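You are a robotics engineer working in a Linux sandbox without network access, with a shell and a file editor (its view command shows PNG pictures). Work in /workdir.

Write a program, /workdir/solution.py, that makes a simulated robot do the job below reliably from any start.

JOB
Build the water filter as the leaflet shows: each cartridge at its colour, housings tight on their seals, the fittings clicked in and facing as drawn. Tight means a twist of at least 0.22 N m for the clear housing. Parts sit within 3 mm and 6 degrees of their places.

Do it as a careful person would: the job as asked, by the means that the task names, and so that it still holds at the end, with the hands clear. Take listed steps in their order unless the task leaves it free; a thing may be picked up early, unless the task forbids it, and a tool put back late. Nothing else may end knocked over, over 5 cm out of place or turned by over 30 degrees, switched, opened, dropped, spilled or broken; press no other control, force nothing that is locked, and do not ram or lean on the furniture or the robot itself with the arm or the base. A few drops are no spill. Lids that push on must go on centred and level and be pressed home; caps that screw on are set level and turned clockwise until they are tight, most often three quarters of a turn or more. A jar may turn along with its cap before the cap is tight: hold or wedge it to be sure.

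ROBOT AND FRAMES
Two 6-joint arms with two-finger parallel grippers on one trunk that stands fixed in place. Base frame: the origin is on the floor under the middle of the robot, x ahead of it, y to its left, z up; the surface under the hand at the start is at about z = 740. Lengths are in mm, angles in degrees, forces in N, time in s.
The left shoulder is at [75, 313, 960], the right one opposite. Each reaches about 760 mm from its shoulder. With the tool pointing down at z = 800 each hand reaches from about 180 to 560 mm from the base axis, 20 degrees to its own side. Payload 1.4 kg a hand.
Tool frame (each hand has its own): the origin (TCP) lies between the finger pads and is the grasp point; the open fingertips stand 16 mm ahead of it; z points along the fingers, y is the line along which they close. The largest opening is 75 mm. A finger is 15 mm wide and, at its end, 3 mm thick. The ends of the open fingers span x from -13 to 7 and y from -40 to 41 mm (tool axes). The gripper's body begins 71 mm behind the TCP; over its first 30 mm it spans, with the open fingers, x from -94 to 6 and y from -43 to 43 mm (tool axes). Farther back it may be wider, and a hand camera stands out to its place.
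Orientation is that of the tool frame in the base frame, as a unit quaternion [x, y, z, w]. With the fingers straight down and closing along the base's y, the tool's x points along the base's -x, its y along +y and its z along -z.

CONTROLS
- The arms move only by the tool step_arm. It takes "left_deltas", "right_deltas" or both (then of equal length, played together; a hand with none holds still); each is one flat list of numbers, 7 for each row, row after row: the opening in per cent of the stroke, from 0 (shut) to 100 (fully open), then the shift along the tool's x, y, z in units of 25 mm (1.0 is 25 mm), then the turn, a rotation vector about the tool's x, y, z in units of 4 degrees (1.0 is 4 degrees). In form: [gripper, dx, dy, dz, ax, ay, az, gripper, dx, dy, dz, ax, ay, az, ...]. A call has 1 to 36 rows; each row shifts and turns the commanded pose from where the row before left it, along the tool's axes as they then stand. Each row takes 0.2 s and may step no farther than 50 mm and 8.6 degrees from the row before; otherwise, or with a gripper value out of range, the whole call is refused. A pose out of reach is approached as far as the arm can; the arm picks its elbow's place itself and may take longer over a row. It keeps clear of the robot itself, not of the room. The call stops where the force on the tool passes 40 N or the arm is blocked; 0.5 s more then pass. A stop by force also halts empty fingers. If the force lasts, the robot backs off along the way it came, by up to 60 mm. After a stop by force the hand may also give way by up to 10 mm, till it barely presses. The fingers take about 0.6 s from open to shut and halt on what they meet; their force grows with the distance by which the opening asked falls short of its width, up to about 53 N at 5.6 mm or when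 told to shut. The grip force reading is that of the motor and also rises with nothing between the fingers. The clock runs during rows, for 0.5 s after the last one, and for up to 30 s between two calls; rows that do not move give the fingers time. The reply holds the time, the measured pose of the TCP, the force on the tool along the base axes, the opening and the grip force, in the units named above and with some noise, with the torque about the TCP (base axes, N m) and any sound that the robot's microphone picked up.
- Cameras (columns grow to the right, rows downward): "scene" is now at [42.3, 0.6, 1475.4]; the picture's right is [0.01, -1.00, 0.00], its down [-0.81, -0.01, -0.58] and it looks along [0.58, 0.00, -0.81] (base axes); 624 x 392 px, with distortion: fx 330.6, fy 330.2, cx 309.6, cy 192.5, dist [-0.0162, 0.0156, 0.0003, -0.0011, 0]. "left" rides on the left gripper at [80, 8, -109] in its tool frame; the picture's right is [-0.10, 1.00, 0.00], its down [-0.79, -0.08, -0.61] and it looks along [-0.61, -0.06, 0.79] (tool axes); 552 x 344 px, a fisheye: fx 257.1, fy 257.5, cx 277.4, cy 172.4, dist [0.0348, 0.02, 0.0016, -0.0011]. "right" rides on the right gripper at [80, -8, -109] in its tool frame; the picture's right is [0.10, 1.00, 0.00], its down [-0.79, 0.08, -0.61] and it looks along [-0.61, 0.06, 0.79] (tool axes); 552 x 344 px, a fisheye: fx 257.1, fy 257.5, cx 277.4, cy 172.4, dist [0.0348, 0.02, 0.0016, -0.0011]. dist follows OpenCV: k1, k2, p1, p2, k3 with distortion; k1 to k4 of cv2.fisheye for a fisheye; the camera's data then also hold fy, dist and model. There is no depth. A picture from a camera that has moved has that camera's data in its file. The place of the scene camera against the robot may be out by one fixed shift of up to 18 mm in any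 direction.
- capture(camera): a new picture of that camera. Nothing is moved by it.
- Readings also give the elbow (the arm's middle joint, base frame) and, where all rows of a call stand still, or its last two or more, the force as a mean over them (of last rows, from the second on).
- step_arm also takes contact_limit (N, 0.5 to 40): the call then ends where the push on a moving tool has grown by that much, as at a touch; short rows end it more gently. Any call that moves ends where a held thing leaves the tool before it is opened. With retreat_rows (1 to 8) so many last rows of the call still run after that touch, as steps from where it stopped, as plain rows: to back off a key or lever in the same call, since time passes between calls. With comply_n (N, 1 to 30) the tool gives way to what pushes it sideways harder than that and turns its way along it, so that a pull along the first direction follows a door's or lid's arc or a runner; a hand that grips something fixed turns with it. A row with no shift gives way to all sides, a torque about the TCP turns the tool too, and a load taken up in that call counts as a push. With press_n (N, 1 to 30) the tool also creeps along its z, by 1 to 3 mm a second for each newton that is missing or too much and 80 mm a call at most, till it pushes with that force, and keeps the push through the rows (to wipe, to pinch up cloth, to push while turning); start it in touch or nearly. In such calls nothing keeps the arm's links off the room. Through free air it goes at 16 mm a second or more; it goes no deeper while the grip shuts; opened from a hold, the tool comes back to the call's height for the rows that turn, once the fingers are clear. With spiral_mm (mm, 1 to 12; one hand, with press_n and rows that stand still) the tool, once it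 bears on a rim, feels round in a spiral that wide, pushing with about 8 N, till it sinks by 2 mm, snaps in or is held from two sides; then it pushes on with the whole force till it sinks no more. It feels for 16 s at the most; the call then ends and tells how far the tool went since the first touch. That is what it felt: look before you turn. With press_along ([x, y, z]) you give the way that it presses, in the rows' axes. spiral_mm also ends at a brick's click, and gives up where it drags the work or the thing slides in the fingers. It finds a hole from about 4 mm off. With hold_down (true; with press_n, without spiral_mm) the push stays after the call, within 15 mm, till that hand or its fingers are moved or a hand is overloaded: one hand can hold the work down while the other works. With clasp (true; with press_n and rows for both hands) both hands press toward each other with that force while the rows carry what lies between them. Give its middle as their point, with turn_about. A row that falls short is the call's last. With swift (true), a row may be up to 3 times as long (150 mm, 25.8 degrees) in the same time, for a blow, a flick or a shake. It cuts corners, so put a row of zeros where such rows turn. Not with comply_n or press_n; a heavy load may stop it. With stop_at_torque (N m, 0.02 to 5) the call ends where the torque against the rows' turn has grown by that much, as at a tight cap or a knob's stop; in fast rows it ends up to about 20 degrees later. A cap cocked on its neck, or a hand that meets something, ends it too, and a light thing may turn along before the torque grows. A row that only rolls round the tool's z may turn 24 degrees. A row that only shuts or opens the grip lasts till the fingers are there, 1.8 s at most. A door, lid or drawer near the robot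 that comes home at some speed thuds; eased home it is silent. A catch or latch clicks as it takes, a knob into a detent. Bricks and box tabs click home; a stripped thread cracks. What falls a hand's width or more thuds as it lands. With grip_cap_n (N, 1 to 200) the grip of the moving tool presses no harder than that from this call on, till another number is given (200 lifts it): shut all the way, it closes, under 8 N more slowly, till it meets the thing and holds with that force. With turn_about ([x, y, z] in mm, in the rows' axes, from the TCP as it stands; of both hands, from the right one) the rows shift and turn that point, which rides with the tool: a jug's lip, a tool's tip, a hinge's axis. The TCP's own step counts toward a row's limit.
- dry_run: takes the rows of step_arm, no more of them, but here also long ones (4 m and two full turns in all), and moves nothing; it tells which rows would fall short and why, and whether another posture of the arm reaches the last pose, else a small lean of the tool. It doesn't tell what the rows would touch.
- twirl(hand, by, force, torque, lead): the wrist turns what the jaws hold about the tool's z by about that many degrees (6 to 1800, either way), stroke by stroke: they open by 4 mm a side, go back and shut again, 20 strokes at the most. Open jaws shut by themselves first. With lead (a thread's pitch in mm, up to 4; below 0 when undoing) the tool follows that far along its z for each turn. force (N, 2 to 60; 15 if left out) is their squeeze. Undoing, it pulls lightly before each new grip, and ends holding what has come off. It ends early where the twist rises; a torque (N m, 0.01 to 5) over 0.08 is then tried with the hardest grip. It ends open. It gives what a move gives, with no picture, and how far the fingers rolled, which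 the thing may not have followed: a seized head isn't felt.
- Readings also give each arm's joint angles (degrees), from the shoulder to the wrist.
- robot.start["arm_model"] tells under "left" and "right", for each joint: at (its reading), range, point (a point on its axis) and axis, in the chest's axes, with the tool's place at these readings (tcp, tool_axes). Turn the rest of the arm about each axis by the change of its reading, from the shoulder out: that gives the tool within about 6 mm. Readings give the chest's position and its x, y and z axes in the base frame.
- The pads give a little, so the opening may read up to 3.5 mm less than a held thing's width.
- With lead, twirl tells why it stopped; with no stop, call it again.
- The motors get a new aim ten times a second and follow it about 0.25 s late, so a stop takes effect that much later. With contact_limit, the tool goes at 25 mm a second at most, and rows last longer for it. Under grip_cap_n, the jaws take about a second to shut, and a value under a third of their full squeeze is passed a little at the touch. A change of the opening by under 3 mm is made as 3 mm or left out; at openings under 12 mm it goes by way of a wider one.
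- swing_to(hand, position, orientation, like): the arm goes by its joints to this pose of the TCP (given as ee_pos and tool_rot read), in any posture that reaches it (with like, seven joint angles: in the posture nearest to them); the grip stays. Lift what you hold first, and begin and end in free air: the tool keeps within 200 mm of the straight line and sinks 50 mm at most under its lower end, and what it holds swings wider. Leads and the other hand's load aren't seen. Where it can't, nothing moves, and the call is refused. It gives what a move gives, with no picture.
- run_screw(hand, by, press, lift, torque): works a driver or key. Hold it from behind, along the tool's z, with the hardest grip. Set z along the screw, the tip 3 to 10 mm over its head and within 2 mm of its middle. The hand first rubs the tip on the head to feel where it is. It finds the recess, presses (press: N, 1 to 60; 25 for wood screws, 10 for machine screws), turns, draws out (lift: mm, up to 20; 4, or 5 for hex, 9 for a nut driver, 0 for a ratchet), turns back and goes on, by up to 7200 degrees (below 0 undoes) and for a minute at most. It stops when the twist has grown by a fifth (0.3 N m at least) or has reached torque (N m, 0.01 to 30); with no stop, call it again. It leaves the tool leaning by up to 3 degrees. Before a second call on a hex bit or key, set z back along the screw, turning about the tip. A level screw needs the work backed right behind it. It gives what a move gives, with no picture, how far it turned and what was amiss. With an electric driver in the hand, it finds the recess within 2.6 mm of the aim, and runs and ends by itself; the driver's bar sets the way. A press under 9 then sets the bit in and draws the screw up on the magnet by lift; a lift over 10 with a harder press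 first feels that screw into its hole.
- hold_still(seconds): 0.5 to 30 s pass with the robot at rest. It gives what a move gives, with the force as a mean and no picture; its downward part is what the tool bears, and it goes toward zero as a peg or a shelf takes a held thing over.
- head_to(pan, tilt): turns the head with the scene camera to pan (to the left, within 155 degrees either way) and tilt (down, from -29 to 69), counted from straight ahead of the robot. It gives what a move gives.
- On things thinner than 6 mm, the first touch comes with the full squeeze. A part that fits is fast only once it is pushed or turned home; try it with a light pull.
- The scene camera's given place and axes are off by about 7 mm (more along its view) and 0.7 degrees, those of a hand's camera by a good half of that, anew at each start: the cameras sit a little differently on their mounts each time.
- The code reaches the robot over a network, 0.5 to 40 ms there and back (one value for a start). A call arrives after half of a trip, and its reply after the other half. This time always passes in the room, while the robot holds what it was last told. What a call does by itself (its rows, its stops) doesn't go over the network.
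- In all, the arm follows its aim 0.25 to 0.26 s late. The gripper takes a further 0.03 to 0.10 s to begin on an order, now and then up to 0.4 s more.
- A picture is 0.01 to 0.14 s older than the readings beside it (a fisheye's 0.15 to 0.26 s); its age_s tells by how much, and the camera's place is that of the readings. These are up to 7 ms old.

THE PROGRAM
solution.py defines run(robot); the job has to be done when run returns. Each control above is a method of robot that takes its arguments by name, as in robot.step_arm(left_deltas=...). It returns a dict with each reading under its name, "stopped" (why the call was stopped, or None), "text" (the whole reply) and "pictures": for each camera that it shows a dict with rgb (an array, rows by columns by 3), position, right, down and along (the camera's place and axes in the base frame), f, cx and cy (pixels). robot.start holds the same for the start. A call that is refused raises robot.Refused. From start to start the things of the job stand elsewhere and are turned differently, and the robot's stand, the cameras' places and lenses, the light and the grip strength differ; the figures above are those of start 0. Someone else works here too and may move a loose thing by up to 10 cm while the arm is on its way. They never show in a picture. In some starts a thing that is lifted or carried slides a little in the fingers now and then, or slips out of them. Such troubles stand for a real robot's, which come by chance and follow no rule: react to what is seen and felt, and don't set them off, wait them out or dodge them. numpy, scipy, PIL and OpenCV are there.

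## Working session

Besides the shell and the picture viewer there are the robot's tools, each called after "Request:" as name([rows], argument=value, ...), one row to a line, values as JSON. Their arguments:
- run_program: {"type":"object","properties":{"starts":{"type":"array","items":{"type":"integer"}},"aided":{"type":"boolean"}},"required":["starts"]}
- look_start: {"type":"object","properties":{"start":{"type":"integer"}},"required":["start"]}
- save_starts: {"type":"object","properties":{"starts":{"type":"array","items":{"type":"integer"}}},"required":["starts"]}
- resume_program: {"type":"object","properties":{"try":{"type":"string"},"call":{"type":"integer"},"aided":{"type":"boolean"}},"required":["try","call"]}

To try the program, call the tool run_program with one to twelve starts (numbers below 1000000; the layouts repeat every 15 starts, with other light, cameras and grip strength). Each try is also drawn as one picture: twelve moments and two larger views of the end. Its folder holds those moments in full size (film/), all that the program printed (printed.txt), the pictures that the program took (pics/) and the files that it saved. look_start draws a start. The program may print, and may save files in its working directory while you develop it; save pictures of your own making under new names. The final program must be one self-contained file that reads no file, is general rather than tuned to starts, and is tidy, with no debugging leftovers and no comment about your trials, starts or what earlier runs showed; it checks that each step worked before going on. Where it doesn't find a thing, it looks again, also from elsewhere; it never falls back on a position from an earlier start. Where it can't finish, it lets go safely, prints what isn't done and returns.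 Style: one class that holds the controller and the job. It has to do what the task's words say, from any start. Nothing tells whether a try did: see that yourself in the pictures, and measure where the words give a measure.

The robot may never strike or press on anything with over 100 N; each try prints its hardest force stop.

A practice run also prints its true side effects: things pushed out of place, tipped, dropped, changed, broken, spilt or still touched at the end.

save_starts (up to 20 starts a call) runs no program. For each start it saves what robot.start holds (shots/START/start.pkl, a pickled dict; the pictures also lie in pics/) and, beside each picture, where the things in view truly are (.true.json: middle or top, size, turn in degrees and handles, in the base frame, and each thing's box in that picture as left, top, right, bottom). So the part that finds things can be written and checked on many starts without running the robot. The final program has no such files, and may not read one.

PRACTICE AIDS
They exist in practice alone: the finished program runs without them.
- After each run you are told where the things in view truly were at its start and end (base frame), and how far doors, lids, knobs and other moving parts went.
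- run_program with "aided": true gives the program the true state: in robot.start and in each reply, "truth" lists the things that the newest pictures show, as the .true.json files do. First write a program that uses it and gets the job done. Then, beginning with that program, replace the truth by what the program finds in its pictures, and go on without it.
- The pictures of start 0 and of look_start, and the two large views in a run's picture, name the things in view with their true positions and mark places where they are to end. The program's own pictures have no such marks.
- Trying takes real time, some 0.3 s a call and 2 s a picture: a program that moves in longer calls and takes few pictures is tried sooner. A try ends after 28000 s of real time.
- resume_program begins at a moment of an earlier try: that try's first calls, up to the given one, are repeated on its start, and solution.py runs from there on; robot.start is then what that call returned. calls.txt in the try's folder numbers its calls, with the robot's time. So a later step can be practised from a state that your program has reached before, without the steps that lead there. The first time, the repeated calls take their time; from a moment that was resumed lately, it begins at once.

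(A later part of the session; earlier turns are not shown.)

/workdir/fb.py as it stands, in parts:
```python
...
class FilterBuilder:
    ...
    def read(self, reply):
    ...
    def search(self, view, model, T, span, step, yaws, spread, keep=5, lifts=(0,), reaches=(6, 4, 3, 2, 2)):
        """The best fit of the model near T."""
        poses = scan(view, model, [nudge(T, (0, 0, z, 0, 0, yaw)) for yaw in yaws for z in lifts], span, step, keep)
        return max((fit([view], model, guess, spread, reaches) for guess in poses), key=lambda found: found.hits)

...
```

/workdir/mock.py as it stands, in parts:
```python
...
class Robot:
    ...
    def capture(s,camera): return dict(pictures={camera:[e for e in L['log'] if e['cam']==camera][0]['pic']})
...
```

View /workdir/runs/056_start126/film.png

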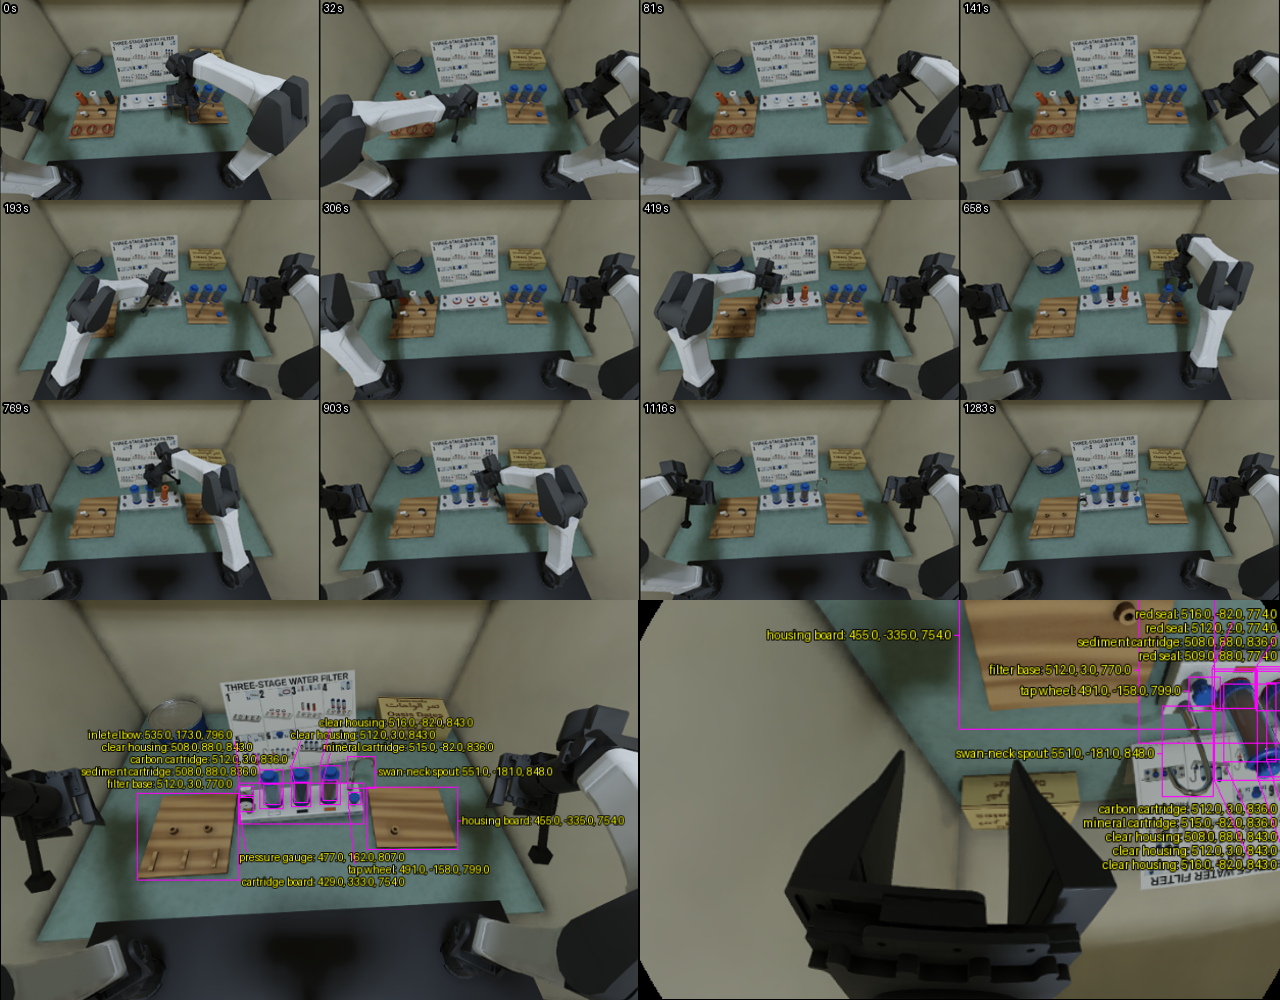

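```bash
cd /workdir; ls runs/056_start126 runs/056_start126/pics | head -60; awk '{print}' runs/056_start126/calls.txt | cut -c1-200 | sed -n 95,135p; cat runs/056_start126/printed.txt
```

```text
runs/056_start126:
calls.txt
film
film.png
pics
printed.txt
solution.py

runs/056_start126/pics:
000_left.json
000_left.png
000_right.json
000_right.png
000_scene.json
000_scene.png
003_scene.json
003_scene.png
006_left.json
006_left.png
009_left.json
009_left.png
013_left.json
013_left.png
016_left.json
016_left.png
020_left.json
020_left.png
023_left.json
023_left.png
027_left.json
027_left.png
030_left.json
030_left.png
034_left.json
034_left.png
037_left.json
037_left.png
041_left.json
041_left.png
044_left.json
044_left.png
048_left.json
048_left.png
052_right.json
052_right.png
055_right.json
055_right.png
059_right.json
059_right.png
062_right.json
062_right.png
066_right.json
066_right.png
069_right.json
069_right.png
072_right.json
072_right.png
076_right.json
076_right.png
079_right.json
95 129.8 s swing_to
96 130.5 s swing_to
97 131.6 s step_arm
98 132.7 s step_arm
99 136.2 s step_arm
100 137.0 s swing_to
101 138.3 s step_arm
102 141.5 s step_arm
103 142.2 s swing_to
104 143.3 s step_arm
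105 144.2 s step_arm
106 145.0 s swing_to
107 147.1 s step_arm
108 147.1 s capture
109 151.4 s swing_to
110 153.8 s step_arm
111 154.9 s step_arm
112 155.6 s step_arm
113 155.6 s capture
114 157.8 s swing_to
115 160.5 s step_arm
116 162.5 s step_arm
117 163.2 s step_arm
118 163.2 s capture
119 164.6 s step_arm
120 165.7 s step_arm
121 166.6 s step_arm
122 170.5 s step_arm
123 171.2 s step_arm
124 173.9 s step_arm
125 174.6 s step_arm
126 174.6 s capture
127 175.3 s swing_to
128 176.4 s step_arm
129 179.9 s step_arm
130 180.8 s step_arm
131 183.1 s step_arm
132 183.8 s step_arm
133 183.8 s capture
134 185.1 s step_arm
135 189.5 s step_arm
Setback at 130 s: stopped in row 1 (left hand): the force on the tool passed its limit at 40 N (the readings are from after the stop); the commanded pose is now the measured one.
```

```bash
cd /workdir; sed -n 72,97p runs/056_start126/calls.txt; ls runs/056_start126/pics | grep png | sed -n 25,34p; ls runs/056_start126/film; sed -n 200,311p src/m_class.py; sed -n 1,45p src/n_job.py
```

```text
72 78.1 s step_arm
73 78.8 s step_arm
74 78.8 s capture
75 81.0 s step_arm
76 81.7 s step_arm
77 81.7 s capture
78 84.0 s step_arm
79 84.7 s step_arm
80 84.7 s capture
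81 86.5 s step_arm
82 110.5 s swing_to
83 112.9 s step_arm
84 114.0 s step_arm
85 114.7 s step_arm
86 114.7 s capture
87 117.4 s swing_to
88 120.1 s step_arm
89 122.1 s step_arm
90 122.8 s step_arm
91 122.8 s capture
92 124.2 s step_arm
93 125.4 s step_arm
94 129.0 s step_arm
95 129.8 s swing_to
96 130.5 s swing_to
97 131.6 s step_arm
076_right.png
079_right.png
083_right.png
086_right.png
090_right.png
093_right.png
101_left.png
107_left.png
127_scene.png
133_left.png
00_0s.png
01_32s.png
02_81s.png
03_141s.png
04_193s.png
05_306s.png
06_419s.png
07_658s.png
08_769s.png
09_903s.png
10_1116s.png
11_1283s.png
    def park(self, arm):
        self.travel(arm, tool_at((320, 430 * arm.side, 1000), 20 * arm.side, 30))

    # ------------------------------------------------------------ seeing

    def picture(self, camera):
        return self.robot.capture(camera=camera)["pictures"][camera]

    def look(self, arm):
        self.send(arm, [], rest=1)
        tool = self.tool(arm)
        view = make_view(self.picture(arm.name), tool @ arm.seat)
        view.hidden = gripper_cover(view, tool, arm.width)
        return view

    def overview(self):
        picture = self.picture("scene")
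        return make_view(picture, frame(picture["position"], [picture[k] for k in ("right", "down", "along")]))

    def viewpoint(self, arm, target, distance, yaw=0, pitch=10, lean=0):
        """The tool pose that shows the target clear of the fingers, from that far."""
        T = tool_at((0, 0, 0), yaw, pitch, lean)
        return shifted(T, target - carry(T, arm.camera[:3, 3] + distance * unit((-.33, -.04 * arm.side, .94))))

    def inspect(self, arm, target, turn=0, nearest=220):
        """A picture of the target from as steeply above as the arm safely gets."""
        yaw, points = heading(target - arm.points[0]) + turn, gripper_points(75)
        options = sorted(product(range(nearest, 400, 30), range(0, 60, 10)), key=lambda c: c[0] + 4 * c[1])
        for aside, (distance, pitch) in product((0, -45, 45, -80), options):
            T = self.viewpoint(arm, target, distance, yaw + aside * arm.side, pitch)
            if T[2, 3] > TABLE + 190 and self.clearance(carry(T, points)) > 25 and self.reaches(arm, [T], 45):
                self.travel(arm, T)
                return self.look(arm)
        raise Unreachable(f"the {arm.name} hand cannot look at {target.round()}")

    def search(self, view, model, T, span, step, yaws, spread, keep=5, lifts=(0,), reaches=(6, 4, 3, 2, 2)):
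        """The best fit of the model near T."""
        poses = scan(view, model, [nudge(T, (0, 0, z, 0, 0, yaw)) for yaw in yaws for z in lifts], span, step, keep)
        return max((fit([view], model, guess, spread, reaches) for guess in poses), key=lambda found: found.hits)

    def survey(self):
        """Finds the base and the boards with the scene camera, and follows any that has been moved since."""
        missing = dict(SIZES)
        for head in (None, (0, 45), (20, 55), (-20, 55)):
            if head:
                self.read(self.robot.head_to(pan=head[0], tilt=head[1]))
            view = self.overview()
            for name in list(missing):
                before = self.surveyed.get(name, self.things[name])
                found = self.search(view, FIXTURES[name], before, 170, 5, range(-32, 33, 4), (10, 10, .01, .01, .01, 5))
                self.say("survey", name, found.share, gap(before, found.pose))
                if found.share < .3:
                    continue
                del missing[name]
                if name not in self.surveyed or np.abs(gap(before, found.pose) * (1, 1, 0, 0, 0, 2)).max() > 16:
                    self.surveyed[name] = upright(*found.pose[:2, 3], TABLE, heading(found.pose[:3, 0]))
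                    self.shift_fixture(name, self.surveyed[name] @ inverse(before))
            if not missing:
                return
        if len(self.surveyed) < len(SIZES):
            raise Trouble("the base and both boards are not all in sight")

    def shift_fixture(self, name, change):
        for part in self.parts:
            if self.ground(part.pose[:3, 3])[0] == name:
                part.pose = change @ part.pose
        self.things[name] = change @ self.things[name]

    def seat_camera(self, arm):
        """Finds how the camera sits on the hand from the outline of the fingers."""
        self.move(arm, tool_at((330, 300 * arm.side, 990), 0, 15), tool_at((450, 300 * arm.side, 1000), 0, 60), rest=1)
        view, model = make_view(self.picture(arm.name), arm.camera), finger_model(arm.width)
        spread, rest = (3, 3, 3, .35, .35, .35), np.eye(4)
        tries = [fit([view], model, pose((.8 * a, b, .6 * a)), spread, (4, 3), rest)
                 for a, b in product((-10, -5, 0, 5, 10), repeat=2)]
        found = fit([view], model, max(tries, key=lambda f: f.hits).pose, spread, (3, 2, 2), rest)
        self.sightings.append(sighting(arm, arm.camera, found, None))
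        calibrate(list(self.arms.values()), self.sightings, self.things)

    def sight(self, arm, name, x, distance, yaw, pitch, lean):
        """Looks at the base or a board from one more side and improves the calibration."""
        T = self.things[name]
        target = carry(T, (x * arm.side, -10, 20))
        self.move(arm, self.viewpoint(arm, target, distance, yaw * arm.side, pitch, lean * arm.side))
        view = self.look(arm)
        view.joints, view.way = arm.joints, arm.way
        found = self.search(view, FIXTURES[name], T, 42, 3, (-6, -3, 0, 3, 6), (20, 20, 20, 5, 5, 5), 8, (-15, 0, 15),
                            (10, 8, 6, 4, 3, 2, 2))
        self.say("sight", name, found.share, found.count)
        if found.share > .35:
            self.sightings.append(sighting(arm, view.camera, found, name))
            calibrate(list(self.arms.values()), self.sightings, self.things)
        return view

    def get_bearings(self):
        """Calibrates both arms against the base and the boards, and finds the parts."""
        self.sightings, views = [], {}
        for arm in self.arms.values():
            self.move(arm, tool_at((260, 440 * arm.side, 990)))
        self.survey()
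        for hand, arm in self.arms.items():
            self.seat_camera(arm)
            views[hand] = [self.sight(arm, name or hand, *place) for name, *place in CALIBRATION_VIEWS][-4:]
            self.move(arm, tool_at((260, 440 * arm.side, 990)))
        self.say("misfits", np.round([s.misfit for s in self.sightings], 1))
        for hand, arm in self.arms.items():
            if sum(s.arm is arm and s.misfit < 8 for s in self.sightings) < 8:
                raise Trouble(f"the {hand} hand's pictures do not agree")
            for view in views[hand]:
                joints = view.joints + misreading(arm.errors, weight_torques(arm, view.joints), view.way)
                view.camera = chain(arm.true, joints)[0] @ arm.seat
        self.take_stock(views)

    def colour_of(self, views, T):
        """The colour of a cartridge at this pose."""
        colours = []
        for view in views:
            pixels = project(view, carry(T, spaced(20 * UP, 85 * UP, 12)))
            colours += list(sample(view.rgb, pixels[None])[0][in_sight(view, pixels)])
        r, g, _ = np.median(colours, 0) + 5 if colours else (0, 0, 0)
        return "orange" if r > 1.9 * g else "black" if g < 55 else "white"

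    def find(self, kind, views, poses, span, doubted=()):
        """The best seen part of this kind that is not known yet and lies like one of these poses, or None."""
        keep = min(6 + 2 * len(poses), 40)
        guesses = [T for view in views[-3:] for T in scan(view, kind.model, poses, span, 2.5, keep)]
        known = [carry(part.pose, middle(part.kind)) for part in self.parts
                 if part.state == "loose" or part.state == "set" and part.kind.name == kind.name]
        fits = [fit(views, kind.model, T, leeway(kind, T, 4, 2 + 2 * fallen(T), 5, 8), (4, 3, 2, 2)) for T in guesses]

        def merit(found):
            doubts = sum(np.linalg.norm(carry(found.pose, middle(kind)) - spot) < 12 for spot in doubted)
            return found.hits * found.share / (1 + doubts)

        for found in sorted(fits, key=merit, reverse=True):
            centre = carry(found.pose, middle(kind))
            taken = any(np.linalg.norm((spot - centre)[:2]) < 15 for spot in known)
            if found.share < .35 or found.count < 40 or taken:
                continue
            if "cartridge" not in kind.name or self.colour_of(views, found.pose) in kind.name:
                self.say("found", kind.name, found.share, found.count, centre, tilt(found.pose))
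                return found.pose
        return None

    def take_stock(self, views):
        """Finds each step's part on its board; one that does not show there counts as lost."""
        self.parts = []
        for name, _ in STEPS:
            kind = KINDS[name]
            board = self.things[kind.hand]
            poses = [board @ upright(0, 0, kind.rest, yaw) @ pose(turn=(0, kind.droop, 0))
                     for yaw in ((0,) if kind.round else (-15, 0, 15))]
            T = self.find(kind, views[kind.hand], poses, 170)
            part = Record(kind=kind, pose=board, state="lost", home=None, doubted=[], turned=0)
            if T is not None:
                part.pose, part.state, part.home = T, "loose", inverse(board) @ settled(kind, T)
            self.parts.append(part)
```

```bash
cd /workdir; python - <<'EOF'
import cv2,numpy as np,glob
fs=[f'runs/056_start126/pics/{n}_left.png' for n in ('101','107','133')]
fs+=sorted(glob.glob('runs/056_start126/pics/1[3-4]*_left.png'))[1:2]
print(fs)
ims=[cv2.imread(f)[::-1,::-1] for f in fs]
cv2.imwrite('tmp/look126.png',np.vstack([np.hstack(ims[:2]),np.hstack(ims[2:])]))
EOF
cat > solution.py <<'EOF'
def run(robot):
    print(robot.start['text'][:1800])
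    r=robot.capture(camera='left')
    print([ (t['name'],t['centre']) for t in r.get('truth',[])])
    r=robot.capture(camera='scene')
EOF
```

```text
['runs/056_start126/pics/101_left.png', 'runs/056_start126/pics/107_left.png', 'runs/056_start126/pics/133_left.png', 'runs/056_start126/pics/139_left.png']
```

Request:
resume_program(try="056_start126", call=94, aided=true)

```text
start 126: the program ran to its end; ended at 129 s after 2 calls; force stops 1, the hardest at 40 N; side effects: wf left is still touched; wf seal2 is still touched; picture: runs/057_start126/film.png
truly, at the start (base frame, mm): filter base middle [513.0, 3.0, 770.0], turned -88.0 degrees; red seal middle [336.0, 416.0, 762.0], turned -89.0 degrees; sediment cartridge middle [521.0, 334.0, 802.0], turned -89.0 degrees; red seal middle [337.0, 332.0, 762.0], turned -89.0 degrees; carbon cartridge middle [521.0, 250.0, 802.0], turned -89.0 degrees; red seal middle [337.0, 248.0, 762.0], turned -89.0 degrees; mineral cartridge middle [520.0, 418.0, 802.0], turned -89.0 degrees; clear housing middle [518.0, -253.0, 819.0], turned -92.0 degrees; clear housing middle [515.0, -337.0, 819.0], turned -92.0 degrees; clear housing middle [512.0, -421.0, 819.0], turned -92.0 degrees; inlet elbow middle [428.0, 391.0, 776.0], turned -89.0 degrees; pressure gauge middle [429.0, 283.0, 787.0], turned -89.0 degrees; swan-neck spout middle [396.0, -301.0, 827.0], turned -92.0 degrees; tap wheel middle [393.0, -402.0, 764.0], turned -92.0 degrees; cartridge board middle [429.0, 333.0, 754.0], turned -89.0 degrees; housing board middle [455.0, -335.0, 754.0], turned -92.0 degrees
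truly, at the end (base frame, mm): filter base middle [513.0, 3.0, 770.0], turned -88.0 degrees; red seal middle [336.0, 416.0, 762.0], turned -89.0 degrees; sediment cartridge middle [521.0, 334.0, 802.0], turned -89.0 degrees; red seal middle [337.0, 332.0, 762.0], turned -89.0 degrees; carbon cartridge middle [522.0, 250.0, 802.0], turned -89.0 degrees; red seal middle [338.0, 248.0, 762.0], turned -89.0 degrees; mineral cartridge middle [520.0, 418.0, 802.0], turned -89.0 degrees; clear housing middle [518.0, -253.0, 819.0], turned -92.0 degrees; clear housing middle [515.0, -337.0, 819.0], turned -92.0 degrees; clear housing middle [512.0, -421.0, 819.0], turned -92.0 degrees; inlet elbow middle [428.0, 391.0, 776.0], turned -89.0 degrees; pressure gauge middle [429.0, 283.0, 787.0], turned -89.0 degrees; swan-neck spout middle [396.0, -301.0, 827.0], turned -92.0 degrees; tap wheel middle [393.0, -402.0, 764.0], turned -92.0 degrees; cartridge board middle [429.0, 333.0, 754.0], turned -89.0 degrees; housing board middle [455.0, -335.0, 754.0], turned -92.0 degrees
clock: 129.0
left_ee_pos: [334.0, 251.7, 764.3]
left_tool_rot: [0.319, 0.891, -0.127, 0.298]
left_wrist_force: [-1.9, 0.6, 2.3]
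left_mean force: [-0.57, 0.21, 1.31]
left_wrist_torque: [-0.01, -0.01, 0.0]
left_width: 29.2
left_finger_force: 7.1
left_joint angles: [0.2, 14.1, 0.0, 154.9, -18.7, 65.5, -32.6]
left_elbow: [144.0, 300.1, 1215.9]
right_ee_pos: [258.0, -437.5, 987.9]
right_tool_rot: [-0.021, 1.0, -0.001, -0.013]
right_wrist_force: [-0.2, -0.5, 0.0]
right_mean force: [0.85, -0.27, 0.19]
right_wrist_torque: [0.0, 0.0, -0.01]
right_width: 74.9
right_finger_force: 0.1
right_joint angles: [-28.8, 2.3, 0.0, 100.7, 78.2, 90.9, -31.2]
right_elbow: [86.9, -315.0, 1224.0]
left joints allow a turn about the tool's z of: [80.0, -160.0]
chest position: [-0.1, -0.1, 960.1]
chest axes: [[1.0, 0.0, 0.0001], [0.0, 1.0, 0.0], [-0.0001, 0.0, 1.0]]
head pan, tilt: [-2.9, 55.2]
stops so far: 1, the hardest at 40 N
stopped in row 1 (left hand): the force on the tool passed its limit at 40 N (the readings are from after the stop); the commanded pose is now the measured one
[('filter base', [513.0, 3.0, 770.0]), ('red seal', [336.0, 416.0, 762.0]), ('sediment cartridge', [521.0, 334.0, 802.0]), ('red seal', [337.0, 332.0, 762.0]), ('carbon cartridge', [522.0, 250.0, 802.0]), ('red seal', [338.0, 248.0, 762.0]), ('mineral cartridge', [520.0, 418.0, 802.0]), ('clear housing', [518.0, -253.0, 819.0]), ('clear housing', [515.0, -337.0, 819.0]), ('clear housing', [512.0, -421.0, 819.0]), ('inlet elbow', [428.0, 391.0, 776.0]), ('pressure gauge', [429.0, 283.0, 787.0]), ('swan-neck spout', [396.0, -301.0, 827.0]), ('tap wheel', [393.0, -402.0, 764.0]), ('cartridge board', [429.0, 333.0, 754.0]), ('housing board', [455.0, -335.0, 754.0])]
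```

```bash
cd /workdir; cp tmp/final056.py solution.py; ls runs/057*/pics
```

```text
113_left.json
113_left.png
114_scene.json
114_scene.png
```

View /workdir/tmp/look126.png

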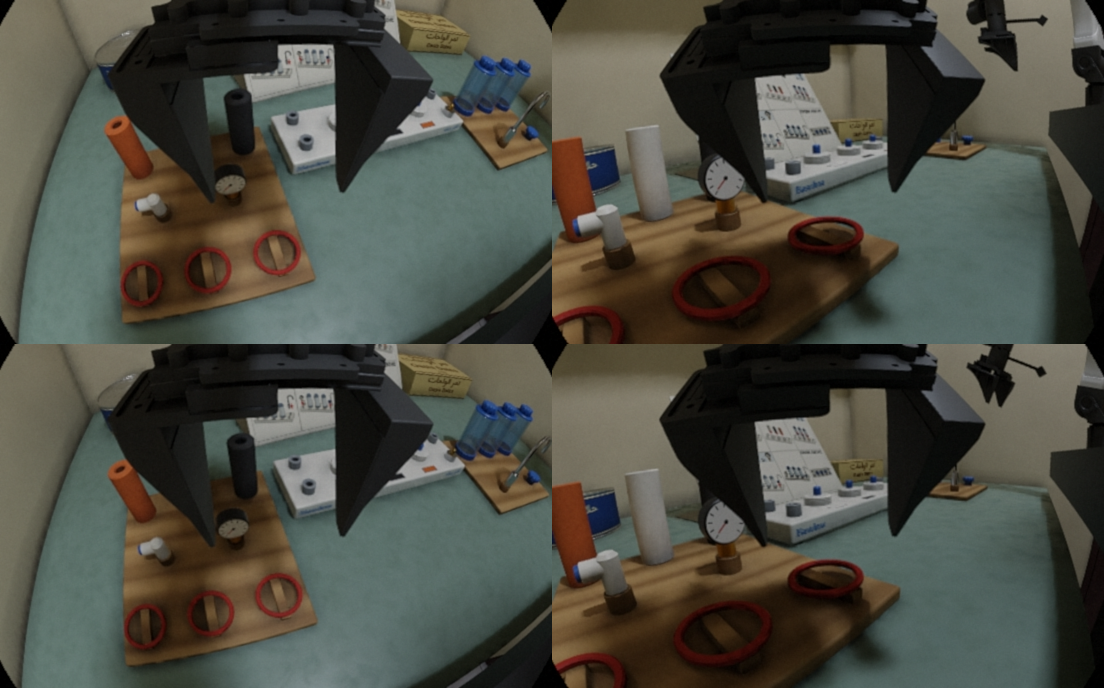

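```bash
cd /workdir; python - <<'EOF'
import cv2,numpy as np,glob,json,re
def pics(run,t0,t1):
    calls=[l.split() for l in open(f'runs/{run}/calls.txt')]
    caps=[float(c[1]) for c in calls if len(c)>3 and c[3]=='capture']
    fs=[f for f in sorted(glob.glob(f'runs/{run}/pics/*.png'),key=lambda f:int(re.search(r'/(\d+)_[a-z]+\.png',f)[1])) if '/000_' not in f]
    print(run,len(caps),len(fs))
    return [(t,f) for t,f in zip(caps,fs) if t0<=t<=t1]
rows=[]
for run,t0,t1 in (('056_start128',226,290),('056_start130',425,490)):
    P=pics(run,t0,t1); print(P); ims=[]
    for t,f in P[:6]:
        im=cv2.imread(f); im=im if 'scene' in f else im[::-1,::-1]
        im=cv2.resize(im,(480,300)); cv2.putText(im,f'{run[-3:]} {t:.0f}s',(5,20),0,.6,(0,255,255),2); ims.append(im)
    while len(ims)<6: ims.append(np.zeros((300,480,3),np.uint8))
    rows+= [np.hstack(ims[:3]),np.hstack(ims[3:])]
cv2.imwrite('tmp/look128.png',np.vstack(rows))
EOF
cmp solution.py runs/056_start135/solution.py && echo same
```

```text
056_start128 114 114
[(249.4, 'runs/056_start128/pics/213_scene.png'), (257.2, 'runs/056_start128/pics/218_left.png'), (261.6, 'runs/056_start128/pics/223_left.png'), (266.0, 'runs/056_start128/pics/229_left.png')]
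056_start130 111 111
[(425.3, 'runs/056_start130/pics/383_right.png'), (461.2, 'runs/056_start130/pics/408_scene.png'), (472.0, 'runs/056_start130/pics/414_right.png'), (473.9, 'runs/056_start130/pics/417_right.png')]
same
```

View /workdir/tmp/look128.png

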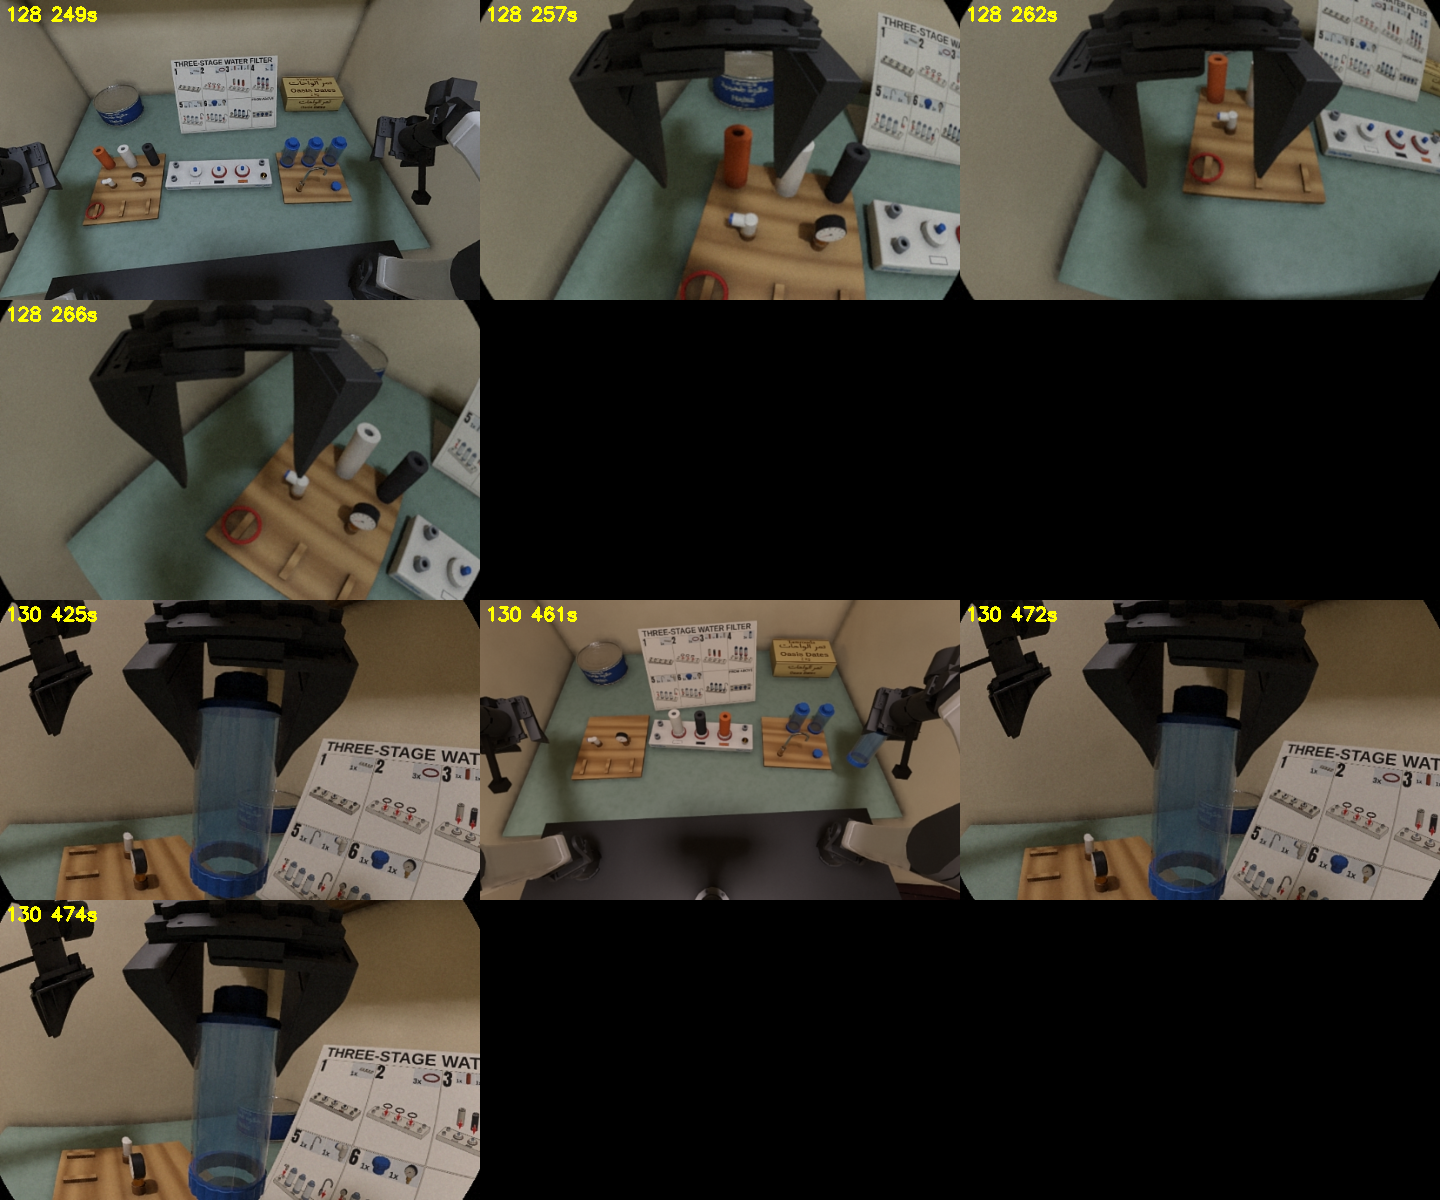

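```bash
cd /workdir; cmp solution.py runs/056_start124/solution.py && echo "identical to the file that was run"; python -c "import ast;ast.parse(open('solution.py').read());print('parses')"; grep -nE "open\(|pickle|truth|imwrite|self\.say|self\.show|checkpoint|/workdir|sleep|TODO" solution.py; echo "--- prints"; grep -n "print(" solution.py; echo "--- classes"; grep -n "^class " solution.py; echo "--- comments"; grep -nE "#" solution.py | grep -v -- "-----" | cut -c1-170; cat runs/056_start1*/printed.txt
```

```text
identical to the file that was run
parses
--- prints
1645:                print(f"Setback at {self.reply['clock']:.0f} s: {why}.")
1677:            print(f"Stopped because {why}. Not done: {', '.join(name for name, _ in todo)}.")
1681:            print(f"The hands are not clear because {why}.")
--- classes
708:class Trouble(Exception):
712:class Stopped(Trouble):
716:class Unreachable(Trouble):
720:class FilterBuilder:
--- comments
94:#
95:# A model is a table with one row for each bit of outline: a point, its tangent, the
96:# direction in which the edge faces, the radius by which it is rounded, how nearly the
97:# outline's normal must agree with that direction to be seen, and a colour cue. A cue
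98:# weighs the step of log(r, g, b) from the outside to the inside; "any" takes its size.
200:#
201:# A part's frame has its origin in the middle of its lower end and z along its axis. Like
202:# the base's, its x points to the right and its y to the back when it faces as drawn.
222:# The base and each hand's board of parts: half their length and width, and their height.
226:CALIBRATION_VIEWS = (  # the thing (None: the hand's board), x on it, distance, yaw, pitch and lean for the left hand
243:# What is known of each kind of part:
244:#   model, stem     its outline, and that of the end which shows only in the hand
245:#   solids, holder  its bulk and that of its holder on the board, as upright cylinders
246:#   hand, rest      the hand that takes it, and its height over the table when on its board
247:#   round, droop    whether it has no facing, and how far it leans in its holder
248:#   grip, depth     the point to grip, and how far the TCP stays short of it
249:#   width, squash   the width there, and by how much less the fingers may read
250:#   gape, squeeze   the opening beforehand, and the grip's force
251:#   pitches         the hand's pitches in the order of preference (least_pitch: the least allowed)
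252:#   entry, hop      the height over its seat at which it begins to go on, and the step for feeling about there
253:#   pushes, sway    the forces that ease it on, and how far the wrist rocks meanwhile
254:#   clicks          whether it clicks home
255:#   rolls           the angles about its x axis at which it may lie after a fall
311:FALLEN = {**KINDS,    # a fallen spout is taken by its tube, and a fallen seal by its wall
315:LEAFLET = [  # step by step, what goes where on the base
326:FREE_SPOTS = [(255, 185), (230, 215), (220, 160), (280, 150)]    # on the table before the base, for the left hand
532:STIFFNESS = np.array([1.4, 1.4, 1.4, .175, .175, .175])    # motor torque for a degree of lag
533:FRICTION = np.array([.2, .8, .45, .5, .42, .25])           # lag of a moving joint
534:WRIST_LAG = 8.5                                            # with more, the arm counts as blocked
535:FLEX = .25                                                 # by how much a newton makes the tool read too low
1093:                    T = T @ pose(2 * middle(kind), (180, 0, 0))    # its ends look alike; it falls away from its foot
1150:        if arm.width < kind.width - 6:    # a squashed seal
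1250:                if kind.name == "wheel":    # round as it is, it goes on as drawn if the arm allows
1595:            if kind.name == "seal" and np.linalg.norm(gap(part.pose, goal)[:2]) < 15:    # it hangs on its neck
Setback at 130 s: stopped in row 1 (left hand): the force on the tool passed its limit at 40 N (the readings are from after the stop); the commanded pose is now the measured one.
Setback at 234 s: stopped in row 8 (left hand): the held thing left the tool; the commanded pose is now the measured one.
Setback at 444 s: the housing does not go all the way down.
```

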